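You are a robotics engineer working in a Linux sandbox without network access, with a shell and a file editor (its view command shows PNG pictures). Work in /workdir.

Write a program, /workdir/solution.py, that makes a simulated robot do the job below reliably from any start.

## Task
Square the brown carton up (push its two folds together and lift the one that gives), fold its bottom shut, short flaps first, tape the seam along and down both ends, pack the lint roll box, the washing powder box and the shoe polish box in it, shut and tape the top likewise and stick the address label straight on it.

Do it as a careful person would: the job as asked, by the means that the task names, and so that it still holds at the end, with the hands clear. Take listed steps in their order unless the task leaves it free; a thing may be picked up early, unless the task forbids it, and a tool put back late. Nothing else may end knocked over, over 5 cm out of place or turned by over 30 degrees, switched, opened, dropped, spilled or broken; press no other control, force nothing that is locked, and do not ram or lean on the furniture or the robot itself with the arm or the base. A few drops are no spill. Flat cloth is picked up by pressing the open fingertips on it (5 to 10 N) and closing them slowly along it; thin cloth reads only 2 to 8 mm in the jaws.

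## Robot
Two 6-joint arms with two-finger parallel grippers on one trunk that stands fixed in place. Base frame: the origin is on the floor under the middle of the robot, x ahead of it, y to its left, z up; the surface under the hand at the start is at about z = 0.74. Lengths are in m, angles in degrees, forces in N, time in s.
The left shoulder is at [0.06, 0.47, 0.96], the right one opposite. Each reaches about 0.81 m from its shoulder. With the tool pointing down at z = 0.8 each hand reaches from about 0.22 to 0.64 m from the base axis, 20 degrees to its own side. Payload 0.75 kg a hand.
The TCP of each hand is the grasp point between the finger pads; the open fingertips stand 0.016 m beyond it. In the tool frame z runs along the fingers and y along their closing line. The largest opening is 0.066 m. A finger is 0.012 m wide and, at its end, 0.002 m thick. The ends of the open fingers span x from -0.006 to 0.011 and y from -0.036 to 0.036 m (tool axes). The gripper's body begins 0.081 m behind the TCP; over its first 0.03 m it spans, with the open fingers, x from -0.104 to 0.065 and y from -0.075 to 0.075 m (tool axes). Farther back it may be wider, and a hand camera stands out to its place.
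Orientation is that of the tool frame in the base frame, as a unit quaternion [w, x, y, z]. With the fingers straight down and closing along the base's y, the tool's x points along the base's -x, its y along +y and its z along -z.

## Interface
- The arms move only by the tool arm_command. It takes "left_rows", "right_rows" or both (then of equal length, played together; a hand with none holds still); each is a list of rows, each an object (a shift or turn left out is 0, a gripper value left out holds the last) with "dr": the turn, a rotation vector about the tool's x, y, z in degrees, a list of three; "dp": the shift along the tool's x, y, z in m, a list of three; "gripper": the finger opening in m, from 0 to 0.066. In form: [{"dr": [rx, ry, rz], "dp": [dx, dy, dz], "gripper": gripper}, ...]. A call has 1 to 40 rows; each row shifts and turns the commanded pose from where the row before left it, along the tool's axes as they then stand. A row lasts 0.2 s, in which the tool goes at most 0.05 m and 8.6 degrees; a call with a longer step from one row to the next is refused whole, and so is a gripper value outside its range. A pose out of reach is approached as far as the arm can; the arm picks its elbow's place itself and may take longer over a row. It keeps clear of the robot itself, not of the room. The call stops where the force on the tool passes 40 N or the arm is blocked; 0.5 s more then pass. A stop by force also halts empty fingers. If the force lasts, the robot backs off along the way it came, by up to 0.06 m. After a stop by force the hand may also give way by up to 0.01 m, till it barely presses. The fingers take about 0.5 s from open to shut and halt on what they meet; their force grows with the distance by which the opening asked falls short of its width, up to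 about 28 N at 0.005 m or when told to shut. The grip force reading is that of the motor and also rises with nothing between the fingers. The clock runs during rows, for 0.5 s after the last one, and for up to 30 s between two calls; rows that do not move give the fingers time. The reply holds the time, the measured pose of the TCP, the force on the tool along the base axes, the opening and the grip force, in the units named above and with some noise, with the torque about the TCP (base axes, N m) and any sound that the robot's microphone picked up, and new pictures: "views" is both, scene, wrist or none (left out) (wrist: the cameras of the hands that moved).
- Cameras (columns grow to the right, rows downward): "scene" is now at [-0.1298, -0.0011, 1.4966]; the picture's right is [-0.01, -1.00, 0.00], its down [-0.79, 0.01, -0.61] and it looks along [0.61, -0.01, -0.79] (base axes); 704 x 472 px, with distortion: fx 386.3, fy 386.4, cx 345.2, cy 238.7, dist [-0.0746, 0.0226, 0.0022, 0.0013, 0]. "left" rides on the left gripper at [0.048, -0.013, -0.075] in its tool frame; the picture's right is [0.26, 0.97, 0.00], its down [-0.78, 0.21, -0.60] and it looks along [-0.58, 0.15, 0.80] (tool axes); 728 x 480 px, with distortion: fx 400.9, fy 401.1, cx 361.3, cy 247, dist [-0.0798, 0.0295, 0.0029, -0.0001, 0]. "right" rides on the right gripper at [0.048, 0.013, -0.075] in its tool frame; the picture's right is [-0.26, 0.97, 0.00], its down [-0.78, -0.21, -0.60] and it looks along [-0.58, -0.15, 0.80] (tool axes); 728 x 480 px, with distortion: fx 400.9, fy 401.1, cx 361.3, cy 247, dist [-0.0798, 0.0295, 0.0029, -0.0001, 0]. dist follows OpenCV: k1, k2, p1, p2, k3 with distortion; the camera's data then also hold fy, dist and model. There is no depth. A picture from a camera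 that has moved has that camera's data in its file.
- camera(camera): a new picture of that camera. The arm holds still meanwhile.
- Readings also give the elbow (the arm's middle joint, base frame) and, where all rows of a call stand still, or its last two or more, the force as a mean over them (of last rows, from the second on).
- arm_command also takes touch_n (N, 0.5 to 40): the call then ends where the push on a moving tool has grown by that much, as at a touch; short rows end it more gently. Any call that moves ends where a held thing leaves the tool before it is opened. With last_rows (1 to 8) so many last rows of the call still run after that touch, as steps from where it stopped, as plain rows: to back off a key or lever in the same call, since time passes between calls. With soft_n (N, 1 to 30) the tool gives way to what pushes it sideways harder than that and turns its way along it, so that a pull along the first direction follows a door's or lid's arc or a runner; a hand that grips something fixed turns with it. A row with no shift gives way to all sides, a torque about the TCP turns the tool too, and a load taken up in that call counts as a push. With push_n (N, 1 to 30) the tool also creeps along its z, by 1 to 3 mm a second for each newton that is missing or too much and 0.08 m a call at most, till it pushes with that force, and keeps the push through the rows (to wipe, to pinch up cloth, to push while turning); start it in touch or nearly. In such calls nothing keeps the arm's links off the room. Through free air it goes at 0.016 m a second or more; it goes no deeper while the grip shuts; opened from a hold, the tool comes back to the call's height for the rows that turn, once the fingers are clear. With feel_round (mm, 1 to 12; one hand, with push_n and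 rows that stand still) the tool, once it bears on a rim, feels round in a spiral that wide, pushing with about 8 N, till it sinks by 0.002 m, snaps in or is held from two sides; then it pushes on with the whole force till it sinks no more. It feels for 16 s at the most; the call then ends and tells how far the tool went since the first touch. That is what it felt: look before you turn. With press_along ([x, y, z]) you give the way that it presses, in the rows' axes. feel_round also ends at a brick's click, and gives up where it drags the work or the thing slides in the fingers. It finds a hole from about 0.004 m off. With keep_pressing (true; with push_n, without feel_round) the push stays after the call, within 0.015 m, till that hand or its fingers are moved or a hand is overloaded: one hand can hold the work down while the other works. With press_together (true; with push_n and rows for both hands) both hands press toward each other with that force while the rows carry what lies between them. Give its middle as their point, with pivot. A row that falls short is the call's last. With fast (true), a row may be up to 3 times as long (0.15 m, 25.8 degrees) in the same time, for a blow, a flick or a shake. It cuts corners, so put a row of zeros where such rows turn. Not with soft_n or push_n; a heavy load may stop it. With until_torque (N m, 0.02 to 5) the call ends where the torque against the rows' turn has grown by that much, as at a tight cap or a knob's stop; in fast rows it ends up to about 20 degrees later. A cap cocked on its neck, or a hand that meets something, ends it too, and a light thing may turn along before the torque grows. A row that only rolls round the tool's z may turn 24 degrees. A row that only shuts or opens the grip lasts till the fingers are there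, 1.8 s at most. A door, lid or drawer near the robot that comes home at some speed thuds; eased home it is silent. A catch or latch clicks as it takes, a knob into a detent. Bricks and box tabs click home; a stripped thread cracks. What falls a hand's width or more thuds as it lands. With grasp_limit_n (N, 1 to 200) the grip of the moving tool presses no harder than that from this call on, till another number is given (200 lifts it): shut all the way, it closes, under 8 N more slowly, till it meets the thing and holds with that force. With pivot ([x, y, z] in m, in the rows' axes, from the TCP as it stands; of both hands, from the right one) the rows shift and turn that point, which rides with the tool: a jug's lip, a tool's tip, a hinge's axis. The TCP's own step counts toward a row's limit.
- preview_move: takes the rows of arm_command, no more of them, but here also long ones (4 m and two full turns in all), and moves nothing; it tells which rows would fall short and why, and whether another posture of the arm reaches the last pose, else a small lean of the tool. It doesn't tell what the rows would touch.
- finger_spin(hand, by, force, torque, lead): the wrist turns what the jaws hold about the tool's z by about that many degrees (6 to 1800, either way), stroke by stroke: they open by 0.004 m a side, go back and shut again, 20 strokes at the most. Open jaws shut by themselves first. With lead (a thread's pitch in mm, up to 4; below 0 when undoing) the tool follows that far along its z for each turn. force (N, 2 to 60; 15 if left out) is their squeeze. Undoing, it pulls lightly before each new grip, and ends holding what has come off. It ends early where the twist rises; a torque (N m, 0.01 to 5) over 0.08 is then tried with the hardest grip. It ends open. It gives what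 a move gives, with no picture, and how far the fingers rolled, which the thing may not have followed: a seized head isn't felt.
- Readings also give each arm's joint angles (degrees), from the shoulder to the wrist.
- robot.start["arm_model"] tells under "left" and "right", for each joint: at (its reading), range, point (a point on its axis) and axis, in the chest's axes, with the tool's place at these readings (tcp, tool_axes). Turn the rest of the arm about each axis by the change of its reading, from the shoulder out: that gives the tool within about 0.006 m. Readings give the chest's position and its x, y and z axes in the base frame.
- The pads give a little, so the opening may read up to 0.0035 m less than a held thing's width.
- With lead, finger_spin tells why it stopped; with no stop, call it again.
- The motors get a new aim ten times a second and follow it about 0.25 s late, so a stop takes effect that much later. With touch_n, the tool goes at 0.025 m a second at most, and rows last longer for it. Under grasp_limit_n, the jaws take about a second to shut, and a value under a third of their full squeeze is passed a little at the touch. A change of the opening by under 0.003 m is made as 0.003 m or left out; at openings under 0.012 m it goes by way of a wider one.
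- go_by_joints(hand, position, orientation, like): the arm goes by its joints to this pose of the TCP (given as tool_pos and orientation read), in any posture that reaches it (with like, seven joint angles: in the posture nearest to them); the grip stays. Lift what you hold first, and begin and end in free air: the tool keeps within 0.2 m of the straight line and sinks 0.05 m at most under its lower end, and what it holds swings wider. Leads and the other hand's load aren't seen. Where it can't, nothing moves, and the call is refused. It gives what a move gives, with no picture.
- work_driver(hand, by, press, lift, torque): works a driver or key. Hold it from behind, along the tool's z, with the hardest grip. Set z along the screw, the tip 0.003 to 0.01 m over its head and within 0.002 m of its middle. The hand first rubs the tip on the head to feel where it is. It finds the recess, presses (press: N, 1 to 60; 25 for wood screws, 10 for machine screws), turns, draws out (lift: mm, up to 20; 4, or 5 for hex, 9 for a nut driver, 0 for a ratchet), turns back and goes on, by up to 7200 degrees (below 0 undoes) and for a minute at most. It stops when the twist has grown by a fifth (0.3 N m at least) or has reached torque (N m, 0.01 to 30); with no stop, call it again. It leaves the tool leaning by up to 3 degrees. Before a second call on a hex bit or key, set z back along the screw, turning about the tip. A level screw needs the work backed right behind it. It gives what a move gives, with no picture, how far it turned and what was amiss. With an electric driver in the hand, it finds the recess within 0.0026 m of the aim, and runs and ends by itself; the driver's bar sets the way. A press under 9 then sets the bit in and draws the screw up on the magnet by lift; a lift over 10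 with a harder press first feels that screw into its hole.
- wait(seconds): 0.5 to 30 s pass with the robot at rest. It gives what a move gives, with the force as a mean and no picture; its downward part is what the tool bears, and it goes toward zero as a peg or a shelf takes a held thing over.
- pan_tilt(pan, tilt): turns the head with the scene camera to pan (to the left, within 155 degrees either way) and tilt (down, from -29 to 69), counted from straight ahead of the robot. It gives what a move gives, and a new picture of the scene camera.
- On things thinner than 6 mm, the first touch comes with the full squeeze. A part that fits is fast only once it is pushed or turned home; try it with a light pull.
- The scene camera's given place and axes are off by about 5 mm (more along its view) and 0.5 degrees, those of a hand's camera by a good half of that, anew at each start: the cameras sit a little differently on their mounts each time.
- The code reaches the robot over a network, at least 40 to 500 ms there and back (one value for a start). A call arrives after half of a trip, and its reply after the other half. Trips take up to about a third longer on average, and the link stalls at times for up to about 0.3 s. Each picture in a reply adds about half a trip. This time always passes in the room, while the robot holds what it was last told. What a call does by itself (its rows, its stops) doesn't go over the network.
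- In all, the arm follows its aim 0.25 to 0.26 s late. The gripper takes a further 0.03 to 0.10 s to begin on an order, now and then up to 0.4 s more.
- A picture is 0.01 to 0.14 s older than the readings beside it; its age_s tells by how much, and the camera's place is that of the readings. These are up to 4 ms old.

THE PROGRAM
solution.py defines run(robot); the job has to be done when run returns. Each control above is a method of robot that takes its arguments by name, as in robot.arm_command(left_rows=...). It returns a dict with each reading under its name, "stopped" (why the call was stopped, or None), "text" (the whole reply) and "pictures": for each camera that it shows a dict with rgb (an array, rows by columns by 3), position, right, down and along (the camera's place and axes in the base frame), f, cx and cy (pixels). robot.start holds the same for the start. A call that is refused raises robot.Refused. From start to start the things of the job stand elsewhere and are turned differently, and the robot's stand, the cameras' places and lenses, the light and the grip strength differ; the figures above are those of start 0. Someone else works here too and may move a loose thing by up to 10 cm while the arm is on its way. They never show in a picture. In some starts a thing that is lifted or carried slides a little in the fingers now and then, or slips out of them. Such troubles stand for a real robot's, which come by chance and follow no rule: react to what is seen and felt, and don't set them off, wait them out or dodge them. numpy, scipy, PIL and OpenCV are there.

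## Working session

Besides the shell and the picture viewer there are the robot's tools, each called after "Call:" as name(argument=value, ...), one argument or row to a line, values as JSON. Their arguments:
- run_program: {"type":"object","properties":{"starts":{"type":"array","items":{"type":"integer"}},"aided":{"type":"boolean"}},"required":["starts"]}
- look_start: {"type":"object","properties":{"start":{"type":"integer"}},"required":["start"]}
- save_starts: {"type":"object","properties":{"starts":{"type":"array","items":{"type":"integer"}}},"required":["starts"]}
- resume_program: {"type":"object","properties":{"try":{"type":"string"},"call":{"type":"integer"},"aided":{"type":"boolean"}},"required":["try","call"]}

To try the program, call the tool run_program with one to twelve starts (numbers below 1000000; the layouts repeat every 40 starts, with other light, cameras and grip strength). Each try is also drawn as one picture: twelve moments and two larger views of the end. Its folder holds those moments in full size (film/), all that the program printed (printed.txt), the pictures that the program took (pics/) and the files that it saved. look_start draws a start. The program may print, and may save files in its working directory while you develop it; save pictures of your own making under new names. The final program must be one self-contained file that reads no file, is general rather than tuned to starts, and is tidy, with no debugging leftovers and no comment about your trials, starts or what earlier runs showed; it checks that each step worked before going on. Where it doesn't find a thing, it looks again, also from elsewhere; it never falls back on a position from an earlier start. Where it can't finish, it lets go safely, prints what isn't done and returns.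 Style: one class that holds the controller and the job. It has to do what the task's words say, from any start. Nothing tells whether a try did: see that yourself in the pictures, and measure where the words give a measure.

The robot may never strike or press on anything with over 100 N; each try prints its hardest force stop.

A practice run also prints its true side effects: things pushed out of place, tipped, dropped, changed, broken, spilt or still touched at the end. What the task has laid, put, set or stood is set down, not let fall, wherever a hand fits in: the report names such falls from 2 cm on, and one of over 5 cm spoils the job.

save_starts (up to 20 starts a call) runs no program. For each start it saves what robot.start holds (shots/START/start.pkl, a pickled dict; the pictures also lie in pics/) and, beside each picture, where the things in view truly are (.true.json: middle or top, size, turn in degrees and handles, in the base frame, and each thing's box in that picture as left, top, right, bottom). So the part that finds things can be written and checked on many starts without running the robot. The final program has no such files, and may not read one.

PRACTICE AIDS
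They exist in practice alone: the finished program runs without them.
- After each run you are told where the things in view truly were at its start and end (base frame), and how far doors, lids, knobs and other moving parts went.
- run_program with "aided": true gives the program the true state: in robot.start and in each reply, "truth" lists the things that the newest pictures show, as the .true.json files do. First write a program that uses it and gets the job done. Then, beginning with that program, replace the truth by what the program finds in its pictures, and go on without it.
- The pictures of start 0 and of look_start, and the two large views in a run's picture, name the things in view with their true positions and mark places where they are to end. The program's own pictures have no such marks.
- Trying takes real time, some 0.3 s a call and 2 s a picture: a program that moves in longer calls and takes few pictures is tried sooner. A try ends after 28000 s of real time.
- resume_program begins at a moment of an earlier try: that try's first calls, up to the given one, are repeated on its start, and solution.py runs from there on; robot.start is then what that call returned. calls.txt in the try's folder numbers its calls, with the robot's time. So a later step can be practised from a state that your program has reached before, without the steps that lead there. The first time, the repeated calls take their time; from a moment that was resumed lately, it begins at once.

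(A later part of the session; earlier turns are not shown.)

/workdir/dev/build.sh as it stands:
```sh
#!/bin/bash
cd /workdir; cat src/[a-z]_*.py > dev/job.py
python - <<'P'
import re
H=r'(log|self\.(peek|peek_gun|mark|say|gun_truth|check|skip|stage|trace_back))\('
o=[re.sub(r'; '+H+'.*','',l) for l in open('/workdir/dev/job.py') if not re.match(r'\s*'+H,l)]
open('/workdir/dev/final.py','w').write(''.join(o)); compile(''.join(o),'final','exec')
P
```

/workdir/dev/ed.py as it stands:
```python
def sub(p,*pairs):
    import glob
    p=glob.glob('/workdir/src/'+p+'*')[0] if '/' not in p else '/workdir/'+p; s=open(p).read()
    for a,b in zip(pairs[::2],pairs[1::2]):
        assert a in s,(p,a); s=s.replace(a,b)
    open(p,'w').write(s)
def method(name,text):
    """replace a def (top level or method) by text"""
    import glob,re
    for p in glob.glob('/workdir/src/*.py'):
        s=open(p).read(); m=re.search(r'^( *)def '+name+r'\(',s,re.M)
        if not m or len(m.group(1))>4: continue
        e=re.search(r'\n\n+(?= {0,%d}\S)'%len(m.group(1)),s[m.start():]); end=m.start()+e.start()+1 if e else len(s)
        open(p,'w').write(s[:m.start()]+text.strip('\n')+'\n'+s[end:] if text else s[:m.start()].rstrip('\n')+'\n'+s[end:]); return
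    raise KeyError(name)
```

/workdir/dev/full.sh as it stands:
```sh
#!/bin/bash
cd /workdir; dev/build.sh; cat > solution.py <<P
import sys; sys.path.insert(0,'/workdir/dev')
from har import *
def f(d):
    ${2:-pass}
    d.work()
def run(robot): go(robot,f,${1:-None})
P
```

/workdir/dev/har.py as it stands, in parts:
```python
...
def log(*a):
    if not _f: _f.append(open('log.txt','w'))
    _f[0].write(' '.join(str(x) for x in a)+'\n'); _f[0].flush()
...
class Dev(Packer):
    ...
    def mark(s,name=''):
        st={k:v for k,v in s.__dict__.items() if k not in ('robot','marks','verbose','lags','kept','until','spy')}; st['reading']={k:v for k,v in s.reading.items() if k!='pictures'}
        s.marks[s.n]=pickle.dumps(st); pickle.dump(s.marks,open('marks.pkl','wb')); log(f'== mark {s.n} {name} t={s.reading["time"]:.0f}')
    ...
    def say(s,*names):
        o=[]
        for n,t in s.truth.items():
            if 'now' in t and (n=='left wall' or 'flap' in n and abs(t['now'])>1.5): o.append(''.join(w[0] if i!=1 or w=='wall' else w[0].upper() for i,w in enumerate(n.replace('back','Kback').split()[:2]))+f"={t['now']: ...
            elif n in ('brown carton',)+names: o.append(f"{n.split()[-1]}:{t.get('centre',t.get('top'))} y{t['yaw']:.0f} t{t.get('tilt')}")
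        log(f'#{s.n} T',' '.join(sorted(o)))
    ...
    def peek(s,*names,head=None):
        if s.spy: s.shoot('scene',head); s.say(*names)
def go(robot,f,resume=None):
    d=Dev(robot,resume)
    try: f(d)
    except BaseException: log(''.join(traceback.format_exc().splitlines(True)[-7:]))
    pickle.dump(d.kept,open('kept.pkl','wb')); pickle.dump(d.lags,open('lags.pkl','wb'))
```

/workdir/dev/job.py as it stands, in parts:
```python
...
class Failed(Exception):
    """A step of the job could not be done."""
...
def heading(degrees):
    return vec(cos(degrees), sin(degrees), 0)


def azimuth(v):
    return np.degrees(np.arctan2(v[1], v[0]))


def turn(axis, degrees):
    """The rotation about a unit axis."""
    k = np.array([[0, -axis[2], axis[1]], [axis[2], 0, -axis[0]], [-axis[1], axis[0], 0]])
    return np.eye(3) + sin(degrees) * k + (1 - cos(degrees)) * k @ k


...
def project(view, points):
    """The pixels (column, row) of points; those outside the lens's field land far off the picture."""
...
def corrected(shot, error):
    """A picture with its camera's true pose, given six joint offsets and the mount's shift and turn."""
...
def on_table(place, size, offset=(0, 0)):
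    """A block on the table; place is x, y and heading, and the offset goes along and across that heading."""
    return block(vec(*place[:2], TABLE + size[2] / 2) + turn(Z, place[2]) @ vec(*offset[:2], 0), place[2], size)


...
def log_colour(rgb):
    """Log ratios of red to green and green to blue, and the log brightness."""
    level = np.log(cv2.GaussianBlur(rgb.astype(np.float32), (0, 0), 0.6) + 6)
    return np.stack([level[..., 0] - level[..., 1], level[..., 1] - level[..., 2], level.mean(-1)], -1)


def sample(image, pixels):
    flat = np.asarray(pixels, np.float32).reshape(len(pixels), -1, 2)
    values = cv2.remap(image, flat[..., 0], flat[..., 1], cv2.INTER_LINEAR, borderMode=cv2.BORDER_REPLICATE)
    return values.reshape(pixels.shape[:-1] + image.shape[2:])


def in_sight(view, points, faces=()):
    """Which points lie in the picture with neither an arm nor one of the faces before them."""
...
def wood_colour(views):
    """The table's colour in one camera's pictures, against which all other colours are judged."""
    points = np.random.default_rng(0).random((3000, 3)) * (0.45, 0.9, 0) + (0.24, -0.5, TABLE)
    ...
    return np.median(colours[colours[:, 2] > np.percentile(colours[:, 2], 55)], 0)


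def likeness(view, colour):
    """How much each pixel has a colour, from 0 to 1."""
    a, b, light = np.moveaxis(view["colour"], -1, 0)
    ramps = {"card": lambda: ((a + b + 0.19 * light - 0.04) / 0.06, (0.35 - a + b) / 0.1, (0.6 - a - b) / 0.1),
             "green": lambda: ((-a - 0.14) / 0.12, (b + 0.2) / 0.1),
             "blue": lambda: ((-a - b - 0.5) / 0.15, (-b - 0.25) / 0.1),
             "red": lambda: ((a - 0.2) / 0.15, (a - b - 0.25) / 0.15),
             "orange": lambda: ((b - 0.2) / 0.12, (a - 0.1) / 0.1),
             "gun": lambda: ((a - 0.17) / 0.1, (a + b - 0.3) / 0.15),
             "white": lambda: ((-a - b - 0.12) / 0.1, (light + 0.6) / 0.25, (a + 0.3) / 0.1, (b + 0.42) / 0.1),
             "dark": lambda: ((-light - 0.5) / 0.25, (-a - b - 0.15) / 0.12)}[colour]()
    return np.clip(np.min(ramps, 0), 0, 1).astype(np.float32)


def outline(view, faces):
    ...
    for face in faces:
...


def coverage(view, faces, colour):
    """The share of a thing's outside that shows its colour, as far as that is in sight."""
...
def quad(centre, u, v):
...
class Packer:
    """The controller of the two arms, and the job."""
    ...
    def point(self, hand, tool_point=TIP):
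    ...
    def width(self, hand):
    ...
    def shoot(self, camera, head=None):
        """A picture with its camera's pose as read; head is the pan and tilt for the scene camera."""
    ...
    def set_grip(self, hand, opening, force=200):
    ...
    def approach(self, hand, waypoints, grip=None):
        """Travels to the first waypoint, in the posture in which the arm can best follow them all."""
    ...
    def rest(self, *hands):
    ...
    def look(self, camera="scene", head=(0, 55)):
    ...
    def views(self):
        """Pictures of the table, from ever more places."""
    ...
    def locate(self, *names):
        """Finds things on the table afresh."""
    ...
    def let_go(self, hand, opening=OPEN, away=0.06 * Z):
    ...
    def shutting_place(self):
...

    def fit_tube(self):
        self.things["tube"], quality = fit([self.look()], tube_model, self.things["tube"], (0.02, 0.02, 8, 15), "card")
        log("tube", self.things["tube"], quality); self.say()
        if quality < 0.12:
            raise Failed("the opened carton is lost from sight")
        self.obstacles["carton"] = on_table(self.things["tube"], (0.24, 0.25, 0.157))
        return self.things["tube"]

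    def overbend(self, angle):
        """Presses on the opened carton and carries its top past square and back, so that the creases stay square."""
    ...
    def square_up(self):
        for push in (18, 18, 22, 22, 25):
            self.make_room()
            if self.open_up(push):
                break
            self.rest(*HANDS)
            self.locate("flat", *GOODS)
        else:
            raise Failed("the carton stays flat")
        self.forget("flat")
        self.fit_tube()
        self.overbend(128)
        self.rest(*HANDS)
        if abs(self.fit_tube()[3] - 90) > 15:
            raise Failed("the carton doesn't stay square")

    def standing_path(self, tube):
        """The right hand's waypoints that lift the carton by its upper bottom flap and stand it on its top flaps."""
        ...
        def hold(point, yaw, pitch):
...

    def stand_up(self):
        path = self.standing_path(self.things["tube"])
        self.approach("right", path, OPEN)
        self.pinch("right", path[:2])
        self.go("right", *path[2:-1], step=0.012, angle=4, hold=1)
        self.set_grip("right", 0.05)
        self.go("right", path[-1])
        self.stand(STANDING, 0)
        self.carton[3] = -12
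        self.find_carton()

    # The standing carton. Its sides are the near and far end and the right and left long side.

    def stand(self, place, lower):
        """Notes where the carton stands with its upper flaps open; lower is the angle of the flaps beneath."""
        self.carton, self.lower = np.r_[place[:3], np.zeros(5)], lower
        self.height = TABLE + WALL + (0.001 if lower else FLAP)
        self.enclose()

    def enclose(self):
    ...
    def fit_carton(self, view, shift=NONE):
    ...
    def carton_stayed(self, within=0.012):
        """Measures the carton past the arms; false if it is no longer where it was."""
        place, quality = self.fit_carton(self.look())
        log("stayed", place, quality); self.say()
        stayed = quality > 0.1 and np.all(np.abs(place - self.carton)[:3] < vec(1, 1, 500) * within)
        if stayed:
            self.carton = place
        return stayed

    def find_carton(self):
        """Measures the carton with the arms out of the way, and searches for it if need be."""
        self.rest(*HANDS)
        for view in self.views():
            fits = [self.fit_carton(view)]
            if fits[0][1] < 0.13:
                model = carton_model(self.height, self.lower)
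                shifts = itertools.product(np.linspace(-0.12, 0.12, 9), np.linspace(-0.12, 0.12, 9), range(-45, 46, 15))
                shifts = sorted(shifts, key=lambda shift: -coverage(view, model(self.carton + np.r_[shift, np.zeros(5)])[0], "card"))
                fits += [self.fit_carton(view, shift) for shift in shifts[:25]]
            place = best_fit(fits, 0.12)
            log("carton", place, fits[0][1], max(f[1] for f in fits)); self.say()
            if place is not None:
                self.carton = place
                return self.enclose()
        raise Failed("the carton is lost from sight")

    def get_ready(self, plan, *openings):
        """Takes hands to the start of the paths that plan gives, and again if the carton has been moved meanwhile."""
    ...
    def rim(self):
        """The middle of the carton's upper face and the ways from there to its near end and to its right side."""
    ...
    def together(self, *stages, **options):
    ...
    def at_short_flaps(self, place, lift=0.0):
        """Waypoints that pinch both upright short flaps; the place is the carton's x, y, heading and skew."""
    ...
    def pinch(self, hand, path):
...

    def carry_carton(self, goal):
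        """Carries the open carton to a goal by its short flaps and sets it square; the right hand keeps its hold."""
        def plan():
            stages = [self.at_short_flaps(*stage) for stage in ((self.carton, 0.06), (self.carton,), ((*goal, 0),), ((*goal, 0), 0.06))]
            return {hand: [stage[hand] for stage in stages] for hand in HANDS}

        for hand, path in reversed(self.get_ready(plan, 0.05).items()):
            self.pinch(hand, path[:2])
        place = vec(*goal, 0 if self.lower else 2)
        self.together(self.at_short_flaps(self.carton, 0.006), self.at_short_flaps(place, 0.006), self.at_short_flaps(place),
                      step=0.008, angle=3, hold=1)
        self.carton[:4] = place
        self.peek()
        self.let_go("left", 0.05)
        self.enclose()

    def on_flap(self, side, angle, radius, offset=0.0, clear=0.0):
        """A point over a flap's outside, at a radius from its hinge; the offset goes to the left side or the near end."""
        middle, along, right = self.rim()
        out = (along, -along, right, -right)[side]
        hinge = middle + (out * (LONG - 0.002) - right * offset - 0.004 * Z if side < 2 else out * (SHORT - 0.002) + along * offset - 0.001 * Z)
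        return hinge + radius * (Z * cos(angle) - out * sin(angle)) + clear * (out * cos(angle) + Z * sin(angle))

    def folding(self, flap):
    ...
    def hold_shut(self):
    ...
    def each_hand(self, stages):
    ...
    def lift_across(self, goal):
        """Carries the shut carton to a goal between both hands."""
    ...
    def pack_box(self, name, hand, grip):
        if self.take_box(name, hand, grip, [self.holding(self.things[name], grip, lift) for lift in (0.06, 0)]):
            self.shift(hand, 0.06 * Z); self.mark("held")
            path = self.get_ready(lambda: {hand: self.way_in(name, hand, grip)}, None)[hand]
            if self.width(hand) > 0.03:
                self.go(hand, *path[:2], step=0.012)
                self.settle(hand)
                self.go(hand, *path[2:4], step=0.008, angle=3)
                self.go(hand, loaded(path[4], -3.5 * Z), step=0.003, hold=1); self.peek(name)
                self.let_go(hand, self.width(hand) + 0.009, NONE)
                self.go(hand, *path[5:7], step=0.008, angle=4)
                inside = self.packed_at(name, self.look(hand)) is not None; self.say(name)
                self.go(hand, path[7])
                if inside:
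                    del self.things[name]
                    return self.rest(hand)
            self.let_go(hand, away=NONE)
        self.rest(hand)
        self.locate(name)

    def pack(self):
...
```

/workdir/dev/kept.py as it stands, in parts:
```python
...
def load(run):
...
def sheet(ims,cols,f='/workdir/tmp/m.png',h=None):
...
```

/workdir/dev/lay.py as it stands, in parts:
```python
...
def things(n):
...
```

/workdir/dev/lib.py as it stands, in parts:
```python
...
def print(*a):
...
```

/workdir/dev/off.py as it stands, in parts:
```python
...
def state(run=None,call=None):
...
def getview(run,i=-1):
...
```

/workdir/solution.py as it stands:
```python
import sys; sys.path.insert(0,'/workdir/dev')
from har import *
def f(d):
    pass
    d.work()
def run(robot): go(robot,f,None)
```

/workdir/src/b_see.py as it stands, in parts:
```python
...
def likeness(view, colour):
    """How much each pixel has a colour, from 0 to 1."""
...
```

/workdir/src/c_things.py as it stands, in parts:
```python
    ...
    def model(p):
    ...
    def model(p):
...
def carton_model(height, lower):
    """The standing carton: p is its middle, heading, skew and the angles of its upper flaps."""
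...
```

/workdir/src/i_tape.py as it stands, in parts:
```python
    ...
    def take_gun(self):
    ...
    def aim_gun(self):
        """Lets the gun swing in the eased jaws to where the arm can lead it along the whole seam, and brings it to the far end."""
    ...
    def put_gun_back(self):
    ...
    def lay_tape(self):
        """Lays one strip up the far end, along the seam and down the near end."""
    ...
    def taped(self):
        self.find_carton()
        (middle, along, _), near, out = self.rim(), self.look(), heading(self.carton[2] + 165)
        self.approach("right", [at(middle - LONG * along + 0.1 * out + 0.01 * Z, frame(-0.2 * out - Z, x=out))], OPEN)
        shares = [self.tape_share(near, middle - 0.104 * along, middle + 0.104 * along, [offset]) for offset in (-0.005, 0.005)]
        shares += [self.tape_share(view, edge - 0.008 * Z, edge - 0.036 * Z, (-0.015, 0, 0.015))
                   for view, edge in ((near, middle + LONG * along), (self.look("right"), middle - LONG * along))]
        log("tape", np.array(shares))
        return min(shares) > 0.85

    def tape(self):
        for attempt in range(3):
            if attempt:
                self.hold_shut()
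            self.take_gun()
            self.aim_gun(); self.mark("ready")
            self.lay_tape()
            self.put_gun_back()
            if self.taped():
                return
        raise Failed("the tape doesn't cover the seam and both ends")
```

```bash
cd /workdir/dev; sed -n 125,180p ../src/b_see.py; python - <<'P'
from off import *
ims=[]
for r,n in (('132_start0',432),('132_start24',460),('132_start24',631),('132_start36',128)):
    K=load(r); i=min(range(len(K)),key=lambda i:abs(K[i][0]-n)); v,t,c=getview(r,i); u=project(v,vec(c[0],c[1],.85)).astype(int)
    sl=np.s_[u[1]-85:u[1]+85,u[0]-95:u[0]+95]
    ims.append(np.r_[cv2.resize(v['rgb'][sl],None,fx=1.6,fy=1.6),cv2.resize(np.repeat((likeness(v,'card')[sl]*255).astype(np.uint8)[...,None],3,2),None,fx=1.6,fy=1.6)])
sheet(ims,4)
P
```

```text
            return value.mean(1) - 0.001 * (((best - guess) / spread + changes)**2).sum(1)

        change = np.zeros(len(guess))
        for reach in (1, 0.5):
            tries = np.r_[[change], change + random.uniform(-1, 1, (700, len(guess))) * scale * reach]
            change = tries[scores(tries).argmax()]
        for reach, axis in itertools.product((1, 0.3, 0.1), np.eye(len(guess))):
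            tries = change + np.linspace(-1, 1, 21)[:, None] * axis * scale * reach
            change = tries[scores(tries).argmax()]
        best, quality = best + change * spread, scores(change[None])[0] * min(1, len(slopes) / (0.25 * len(edge)))
    return best, quality


def from_above(view, colour, z):
    """A grid over the table at height z, 4 mm fine, and how much it has a colour: -0.5 to 0.5, or 0 where hidden."""
    grid = np.stack(np.meshgrid(np.arange(0.08, 0.8, 0.004), np.arange(-0.68, 0.48, 0.004), [z], indexing="ij"), -1)[:, :, 0]
    seen = in_sight(view, grid.reshape(-1, 3)).reshape(grid.shape[:2])
    return grid, (sample(cv2.blur(likeness(view, colour), (2, 2)), project(view, grid)) - 0.5) * seen


def candidates(view, colour, z, size, yaws, count=2, rim=0.02):
    """The places and headings at which a rectangle of a colour stands out best from what lies round it."""
    grid, like = from_above(view, colour, z)
    reach = int((np.hypot(*size[:2]) / 2 + rim) / 0.004) + 2
    cells = np.moveaxis(np.mgrid[-reach:reach + 1, -reach:reach + 1], 0, -1) * 0.004
    scores = []
    for yaw in yaws:
        out = (np.abs(cells @ turn(Z, yaw)[:2, :2]) - np.array(size[:2]) / 2).max(-1)
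        inside, ring = out < 0, (out > 0.002) & (out < rim)
        scores.append(cv2.filter2D(like, -1, inside / inside.sum() - 0.7 * ring / ring.sum(), borderType=cv2.BORDER_CONSTANT))
    scores, found = np.array(scores), []
    while len(found) < count and scores.max() > 0.3:
        k, i, j = np.unravel_index(scores.argmax(), scores.shape)
        found.append(vec(*grid[i, j, :2], yaws[k]))
        scores[:, np.linalg.norm(grid - grid[i, j], axis=-1) < 0.7 * size[1]] = 0
    return found


def best_fit(fits, least):
    place, quality = max(fits, key=lambda found: found[1], default=(None, 0))
    return place if quality > least else None


def quad(centre, u, v):
    return np.array([centre - u - v, centre + u - v, centre + u + v, centre - u + v])


def cuboid(centre, axes, half):
    h = axes.T * np.array(half)[:, None]
    return [quad(centre + s * h[k], h[k - 1], h[k - 2]) for k in range(3) for s in (-1, 1)]


def disc(centre, axes, radius, count=16):
    return centre + radius * np.array([heading(a) for a in np.arange(count) * 360 / count]) @ axes.T
```

View /workdir/tmp/m.png

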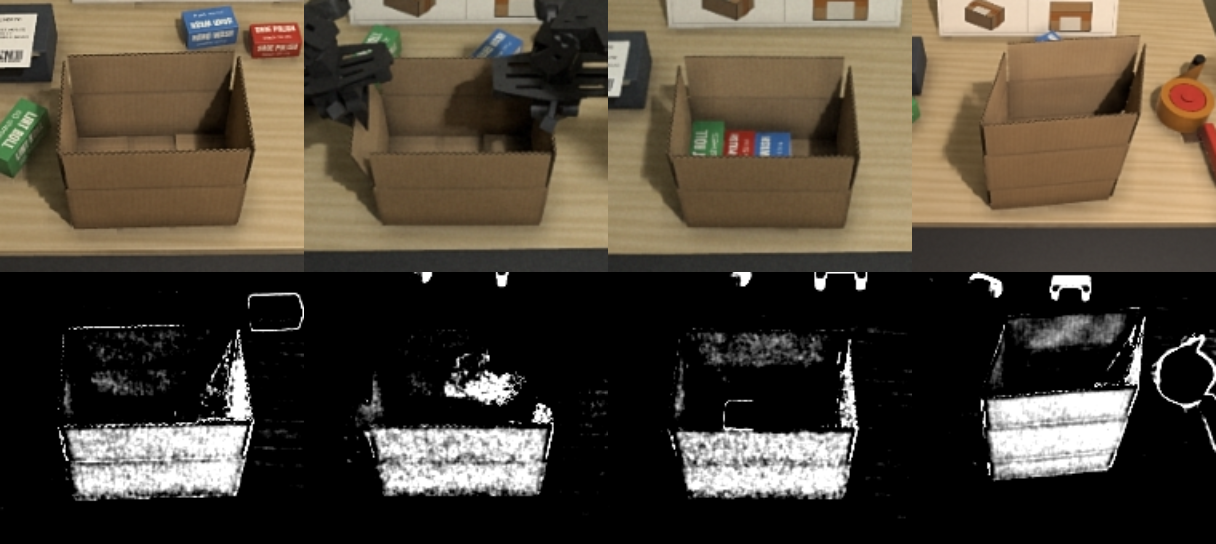

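```bash
cd /workdir/dev; cat > col.py <<'P'
from off import *
import glob
rows=[]
for r in sys.argv[1:]:
    K=load(r); C=[];W=[]
    for i in range(0,len(K),3):
        if K[i][1]['camera']!='scene' or K[i][4][0] is None: continue
        v,t,c=getview(r,i); T=t['brown carton']
        if T.get('tilt',0)<85: continue
        low=T['centre'][2]<.82; F=carton_model(T['centre'][2],90*low)(c)[0]; m=outline(v,F)
        arm=np.zeros_like(m)
        for s in np.concatenate(v['arms']):
            d=(s[:3]-v['place'])@v['axes'][:,2]
            if d>.1: cv2.circle(arm,tuple(project(v,s[:3]).astype(int).tolist()),int(390*s[3]/d*1.4)+4,1,-1)
        C.append(v['colour'][(cv2.erode(m,np.ones((9,9)))>0)&(arm==0)][::7])
        tb=outline(v,[quad(vec(.42,-.08,TABLE),X*.16,Y*.24)]); W.append(v['colour'][(cv2.dilate(m,np.ones((19,19)))==0)&(arm==0)&(tb>0)][::7])
    C,W=np.concatenate(C),np.concatenate(W); ims=[]
    for f in (lambda c:(c[:,0],c[:,2]/4+.35),lambda c:(c[:,1],c[:,2]/4+.35)):
        im=np.zeros((150,150,3))
        for k,D in ((0,C),(1,W)):
            x,y=f(D); H=np.histogram2d(y,x,150,((-.2,.5),(-.3,.45)))[0]; im[...,k]=np.clip(np.log1p(H/len(D)*2e4)/4,0,1)
        im[:,60,2]=1; im[:,80,2]=.6; im[118,:,2]=1; im[64,:,2]=.6
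        ims.append(cv2.resize((im[::-1]*255).astype(np.uint8),None,fx=2,fy=2))
    rows.append(np.concatenate(ims))
sheet(rows,4)
P
python col.py 132_start0 132_start24 132_start36 132_start7
```

```text
(no output)
```

View /workdir/tmp/m.png

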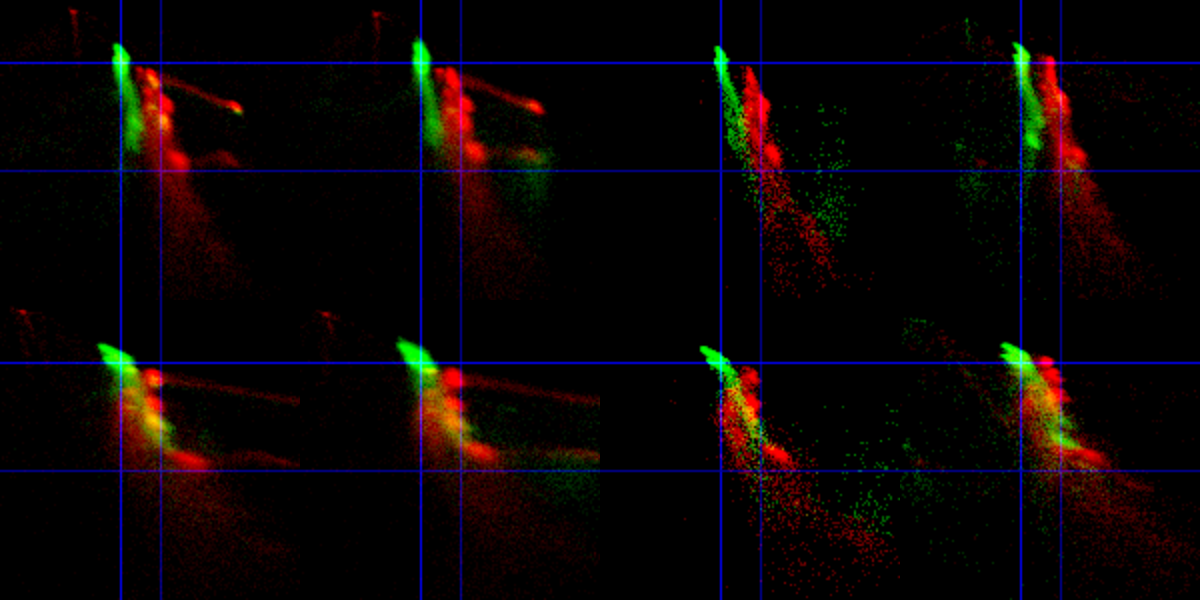

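```bash
cd /workdir/dev; ls ../shots | wc -l; ls *.py | tr '\n' ' '; cat > col2.py <<'P'
from off import *
import glob,json
def rule(c,k,o): return np.clip((c[:,0]+k*c[:,2]-o)/.035,0,1)
R=[]
for s in sorted(int(x) for x in os.listdir('../shots')):
    st=pickle.load(open(f'../shots/{s}/start.pkl','rb'))
    class Rb:
        start=st
        def camera(camera): return st
    k=Packer(Rb); v=corrected(k.shoot('scene'),np.zeros(12)); col=log_colour(v['rgb'])-wood_colour([v])
    T={t['name']:t for f in glob.glob(f'../shots/{s}/pics/*.true.json') for t in (lambda j:j if isinstance(j,list) else j['things'])(json.load(open(f)))}
    t=T['brown carton inside']; c=vec(*t['top'][:2],0)+turn(Z,t['yaw'])@vec(.075,.045,0)
    P=np.random.rand(20000,3)*(.42,.9,0)+(.24,-.5,TABLE); P=P[in_sight(v,P)]; d=np.abs(P-c)[:,:2]-(.125,.186); C=sample(col,project(v,P))
    far=np.all([np.linalg.norm(P[:,:2]-t['centre'][:2],axis=1)>(.17 if 'gun' in n else .1) for n,t in T.items() if 'carton' not in n],0)
    card=C[d.max(1)<-.02]; w=C[(d.max(1)>.02)&far]; sh=w[w[:,2]<-.5]
    R.append([s,len(sh),*np.median(sh,0),np.median(card[:,0]),*[x for f in (lambda c:likeness({'colour':c},'card'),lambda c:rule(c,.045,.022)) for x in (f(card).mean(),f(w).mean(),f(sh).mean())]])
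R=np.array(R); np.set_printoptions(precision=2); print('s n sh_a sh_b sh_l card_a | old card wood shadow | new'); print(np.nanpercentile(R,[0,10,50,90,100],axis=0))
P
sed -i '1a import os' col2.py; python col2.py 2>&1 | tail -8
```

```text
40
ba.py base0.py cam.py col.py crop.py ed.py err.py film.py final.py fit.py fric.py har.py hgrid.py job.py kept.py kin.py lab.py lags.py lay.py lay2.py lib.py mont.py off.py pick.py pics.py plan40.py t40.py topview.py s n sh_a sh_b sh_l card_a | old card wood shadow | new
[[   0.    127.     -0.12   -0.24   -0.87    0.08    0.91    0.      0.      0.93    0.      0.  ]
 [   3.9   465.1    -0.02    0.01   -0.76    0.08    0.95    0.      0.01    0.96    0.      0.02]
 [  19.5  1144.5     0.02    0.08   -0.69    0.09    0.99    0.01    0.04    1.      0.01    0.05]
 [  35.1  1830.7     0.07    0.1    -0.63    0.1     0.99    0.04    0.1     1.      0.15    0.47]
 [  39.   2325.      0.28    0.1    -0.55    0.1     1.      0.05    0.18    1.      0.19    0.68]]
```

```bash
cd /workdir/dev; cat >> col2.py <<'P'
I=R[np.argsort(-R[:,-1])[:6]]; print(I[:,[0,1,2,3,4,10,11]]); ims=[]
for s in I[[0,2,4],0].astype(int):
    st=pickle.load(open(f'../shots/{s}/start.pkl','rb'))
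    class Rb:
        start=st
        def camera(camera): return st
    k=Packer(Rb); v=corrected(k.shoot('scene'),np.zeros(12)); col=log_colour(v['rgb'])-wood_colour([v])
    ims.append(cv2.resize(np.r_[v['rgb'][80:380],np.repeat((rule(col.reshape(-1,3),.045,.022).reshape(col.shape[:2])*255).astype(np.uint8)[80:380,:,None],3,2)],None,fx=.55,fy=.55,interpolation=cv2.INTER_AREA))
sheet(ims,3)
P
python col2.py 2>&1 | tail -6
```

```text
[[  36.   1479.      0.25    0.03   -0.66    0.15    0.66]
 [  33.   1847.      0.25    0.09   -0.79    0.18    0.63]
 [  12.   1630.      0.24    0.07   -0.64    0.16    0.59]
 [  11.   1652.      0.1     0.04   -0.75    0.14    0.51]
 [   9.   2384.      0.05    0.08   -0.71    0.15    0.45]
 [  23.   2097.      0.05    0.05   -0.78    0.16    0.44]]
```

View /workdir/tmp/m.png

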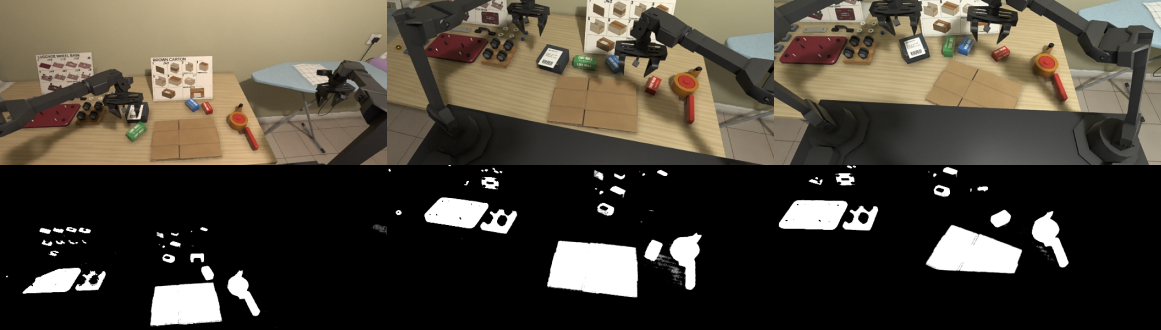

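```bash
cd /workdir; python - <<'P'
import sys; sys.path.insert(0,'dev')
from ed import *
sub('b_','''((a + b + 0.19 * light - 0.04) / 0.06, (0.35 - a + b) / 0.1, (0.6 - a - b) / 0.1),''','''((a + 0.045 * light - 0.022) / 0.035, (0.3 - a + b) / 0.1),''',
'''             "orange": lambda: ((b - 0.2) / 0.12, (a - 0.1) / 0.1),
''','')
P
grep -c '"orange"' src/*.py | grep -v :0; dev/build.sh; cd dev; cat > q.py <<'P'
from off import *
k=state(); rng=np.random.default_rng(0)
for r in sys.argv[1:]:
    K=load(r); lines=open(f'../runs/{r}/log.txt').read().split('\n'); N=[int(lines[i+1].split()[0][1:]) for i,l in enumerate(lines) if l.startswith(('stayed','carton'))]; o=[]
    for i in range(len(K)):
        if K[i][0] not in N: continue
        v,t,c=getview(r,i); T=t['brown carton']; low=T['centre'][2]<.82; k.stand(c,90*low); k.carton=c.copy()
        p,q=k.fit_carton(v); a=heading(T['yaw']+180); rr=np.cross(Z,a); m=np.array(T['centre']); sg=np.sign((m-k.rim()[0])@rr); m=m-sg*.076*heading(p[2]+90+p[3])
        e=np.linalg.norm(m[:2]-p[:2])*1000; bad=0
        for _ in range(2):
            p2,q2=k.fit_carton(v,heading(rng.random()*360)*rng.uniform(.04,.1))
            if np.linalg.norm(p2[:2]-m[:2])>.015: bad=max(bad,q2)
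        o.append(f'{q*100:.0f}/{bad*100:.0f}'+(f'(e{e:.0f})' if e>5 else ''))
    print(r,*o)
P
python q.py 132_start0 132_start24 132_start36
```

```text
132_start0 30/7 28/6 22/2 23/6 24/12 26/12 26/6 23/5 28/6 32/11 31/17 35/8 31/9 45/0 31/2 31/11 32/11 30/8 29/7 28/4 26/7 31/11 32/8 30/7 27/9 31/9 32/7 29/4 34/9 34/12 36/11 37/14 48/10 44/14 44/12 39/10 39/10 37/9
132_start24 26/10 25/17(e6) 23/8 23/4(e5) 24/13(e5) 25/12(e6) 24/9(e5) 21/12(e6) 26/6 26/6 35/4 35/7 29/12 40/6 33/4 32/10 31/8 32/0 29/4 30/7 27/3 28/5 25/6 27/7 27/10 26/8 30/9 30/0 29/8 25/3 28/8 30/9 28/7 30/7 32/0 35/10 37/7 46/10 40/4 38/5 38/5 37/9 37/11
132_start36 29/8 27/0 22/5 23/9 25/9 27/7 24/5 21/6 25/4 26/11
```

```bash
cd /workdir; python - <<'P'
import sys; sys.path.insert(0,'dev')
from ed import *
sub('b_','''def best_fit(fits, least):''','''def fit_card(view, model, guess, spread, search=False):
    """Fits a model of the carton; a search goes on round the guess where it fits badly."""
    def tried(start):
        place, quality = fit([view], model, start, spread, "card")
        return place, quality * coverage(view, model(place)[0], "card")

    fits = [tried(guess)]
    if search and fits[0][1] < 0.22:
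        shifts = itertools.product(np.linspace(-0.12, 0.12, 9), np.linspace(-0.12, 0.12, 9), range(-45, 46, 15))
        starts = [np.r_[guess[:3] + shift, guess[3:]] for shift in shifts]
        fits += map(tried, sorted(starts, key=lambda start: -coverage(view, model(start)[0], "card"))[:25])
    return max(fits, key=lambda found: found[1])


def best_fit(fits, least):''')
method('fit_carton','''
    def fit_carton(self, view, search=False):
        spread = 0.02, 0.02, 10, 2 if self.lower else 12, 8, 8, 8, 8
        place, quality = fit_card(view, carton_model(self.height, self.lower), self.carton, spread, search)
        return np.r_[place[:4], self.carton[4:]], quality
''')
sub('h_','stayed = quality > 0.1 and','stayed = quality > 0.15 and')
method('find_carton','''
    def find_carton(self):
        """Measures the carton with the arms out of the way, and searches for it if need be."""
        self.rest(*HANDS)
        for view in self.views():
            place, quality = self.fit_carton(view, search=True)
            log("carton", place, quality); self.say()
            if quality > 0.18:
                self.carton = place
                return self.enclose()
        raise Failed("the carton is lost from sight")
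''')
method('carry_carton','''
    def carry_carton(self, goal):
        """Carries the open carton to a goal by its short flaps and sets it square; the right hand keeps its hold."""
        def plan():
            return self.each_hand([self.at_short_flaps(*stage) for stage in ((self.carton, 0.06), (self.carton,), (place,), (place, 0.06))])

        place = vec(*goal, 0 if self.lower else 2)
        for _ in range(3):
            for hand, path in reversed(self.get_ready(plan, 0.05).items()):
                self.pinch(hand, path[:2])
            stages = self.at_short_flaps(self.carton, 0.006), self.at_short_flaps(place, 0.006), self.at_short_flaps(place)
            if min(map(self.width, HANDS)) > 0.001 and self.together(*stages, step=0.008, angle=3, hold=1):
                self.carton[:4] = place; self.peek()
                self.let_go("left", 0.05)
                return self.enclose()
            span = self.point("left") - self.point("right")
            self.carton[:3] = *(self.point("right") + span / 2)[:2], azimuth(span)
            self.enclose()
            for hand in HANDS:
                self.let_go(hand, 0.05)
            self.find_carton()
        raise Failed("the carton slips from the fingers")
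''')
method('fit_tube','''
    def tube_stayed(self, within, search=False):
        """Measures the opened carton on its side; false if it isn't seen within that distance of where it was."""
        before = self.things["tube"]
        place, quality = fit_card(self.look(), tube_model, before, (0.02, 0.02, 8, 15), search)
        log("tube", place, quality); self.say()
        stayed = quality > 0.17 and np.all(np.abs(place - before)[:3] < vec(1, 1, 500) * within)
        if stayed:
            self.things["tube"] = place
        self.obstacles["carton"] = on_table(self.things["tube"], (0.24, 0.25, 0.157))
        return stayed
''')
sub('g_','''        self.fit_tube()
        self.overbend(128)
        self.rest(*HANDS)
        if abs(self.fit_tube()[3] - 90) > 15:
''','''        self.tube_stayed(0.04)
        self.overbend(128)
        self.rest(*HANDS)
        if not self.tube_stayed(0.2, search=True) or abs(self.things["tube"][3] - 90) > 18:
''')
method('stand_up','''
    def stand_up(self):
        for _ in range(4):
            self.approach("right", self.standing_path(self.things["tube"]), OPEN)
            if self.tube_stayed(0.015):
                path = self.standing_path(self.things["tube"])
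                self.pinch("right", path[:2])
                if self.width("right") > 0.001 and self.go("right", *path[2:-1], step=0.012, angle=4, hold=1):
                    self.set_grip("right", 0.05)
                    self.go("right", path[-1])
                    break
                self.let_go("right", away=0.03 * Z - 0.05 * self.aim["right"][1][:, 2])
            self.rest("right")
            if not self.tube_stayed(0.2, search=True):
                break
        self.stand(STANDING, 0)
        self.carton[3] = -12
        self.find_carton()
''')
method('tape','''
    def tape(self):
        for attempt in range(3):
            if attempt:
                if np.any(np.abs(self.carton[:3] - self.shutting_place()) > (0.025, 0.025, 6)):
                    self.lift_across(self.shutting_place())
                    self.find_carton()
                self.hold_shut()
            self.take_gun()
            self.aim_gun(); self.mark("ready")
            self.lay_tape()
            self.put_gun_back()
            if self.taped():
                return
        raise Failed("the tape doesn't cover the seam and both ends")
''')
sub('i_','''        self.find_carton()
        (middle, along, _), near, out''','''        """Whether the flaps stay shut and tape shows all along the seam and down both ends."""
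        self.rest(*HANDS)
        view, fits = self.look(), []
        for self.carton[6:] in (90, 50):
            fits.append(self.fit_carton(view, search=not fits or fits[0][1] < 0.25))
        self.carton = best_fit(fits, -1)
        self.find_carton()
        if self.carton[6] < 90:
            return False
        (middle, along, _), near, out''')
sub('i_','''        for self.carton[6:] in (90, 50):
''','''        for angle in (90, 50):
            self.carton[6:] = angle
''')
sub('j_','''            self.let_go(hand, away=NONE)
        self.rest(hand)
        self.locate(name)
''','''            self.let_go(hand, away=NONE)
        self.rest(hand)
        self.locate(name)
''')
P
dev/full.sh; cd dev; timeout 560 python t40.py 2>&1 | tail -12 | cut -c1-200
```

```text
1 shoe [-8.6543 22.8845 84.7678] vis 0.4; 12 wash [ 14.6244 -14.2913   1.9965] vis 0.8; 16 shoe [-1.0472  5.1495 46.0279] vis 1.0; 19 wash None vis 0.5; 22 shoe [-119.5952 -146.5736   24.5825] vis 0.4
flat 40 [-2.3282  1.172   0.4275] [2.3614 2.3993 0.705 ]
gun 31 [ 2.4153  2.7214 -0.3421] [3.5649 2.4841 0.7905]
lint 39 [ 1.0787  1.4925 -0.2514] [1.5477 0.8489 1.0939]
wash 36 [ 1.2781  1.0394 -1.1849] [1.5449 1.2478 2.3633]
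shoe 36 [ 0.8435  0.9217 -0.3159] [1.7333 0.8742 2.4795]
label 39 [-0.5694  1.0361 -0.0541] [1.4405 1.0045 0.9676]
```

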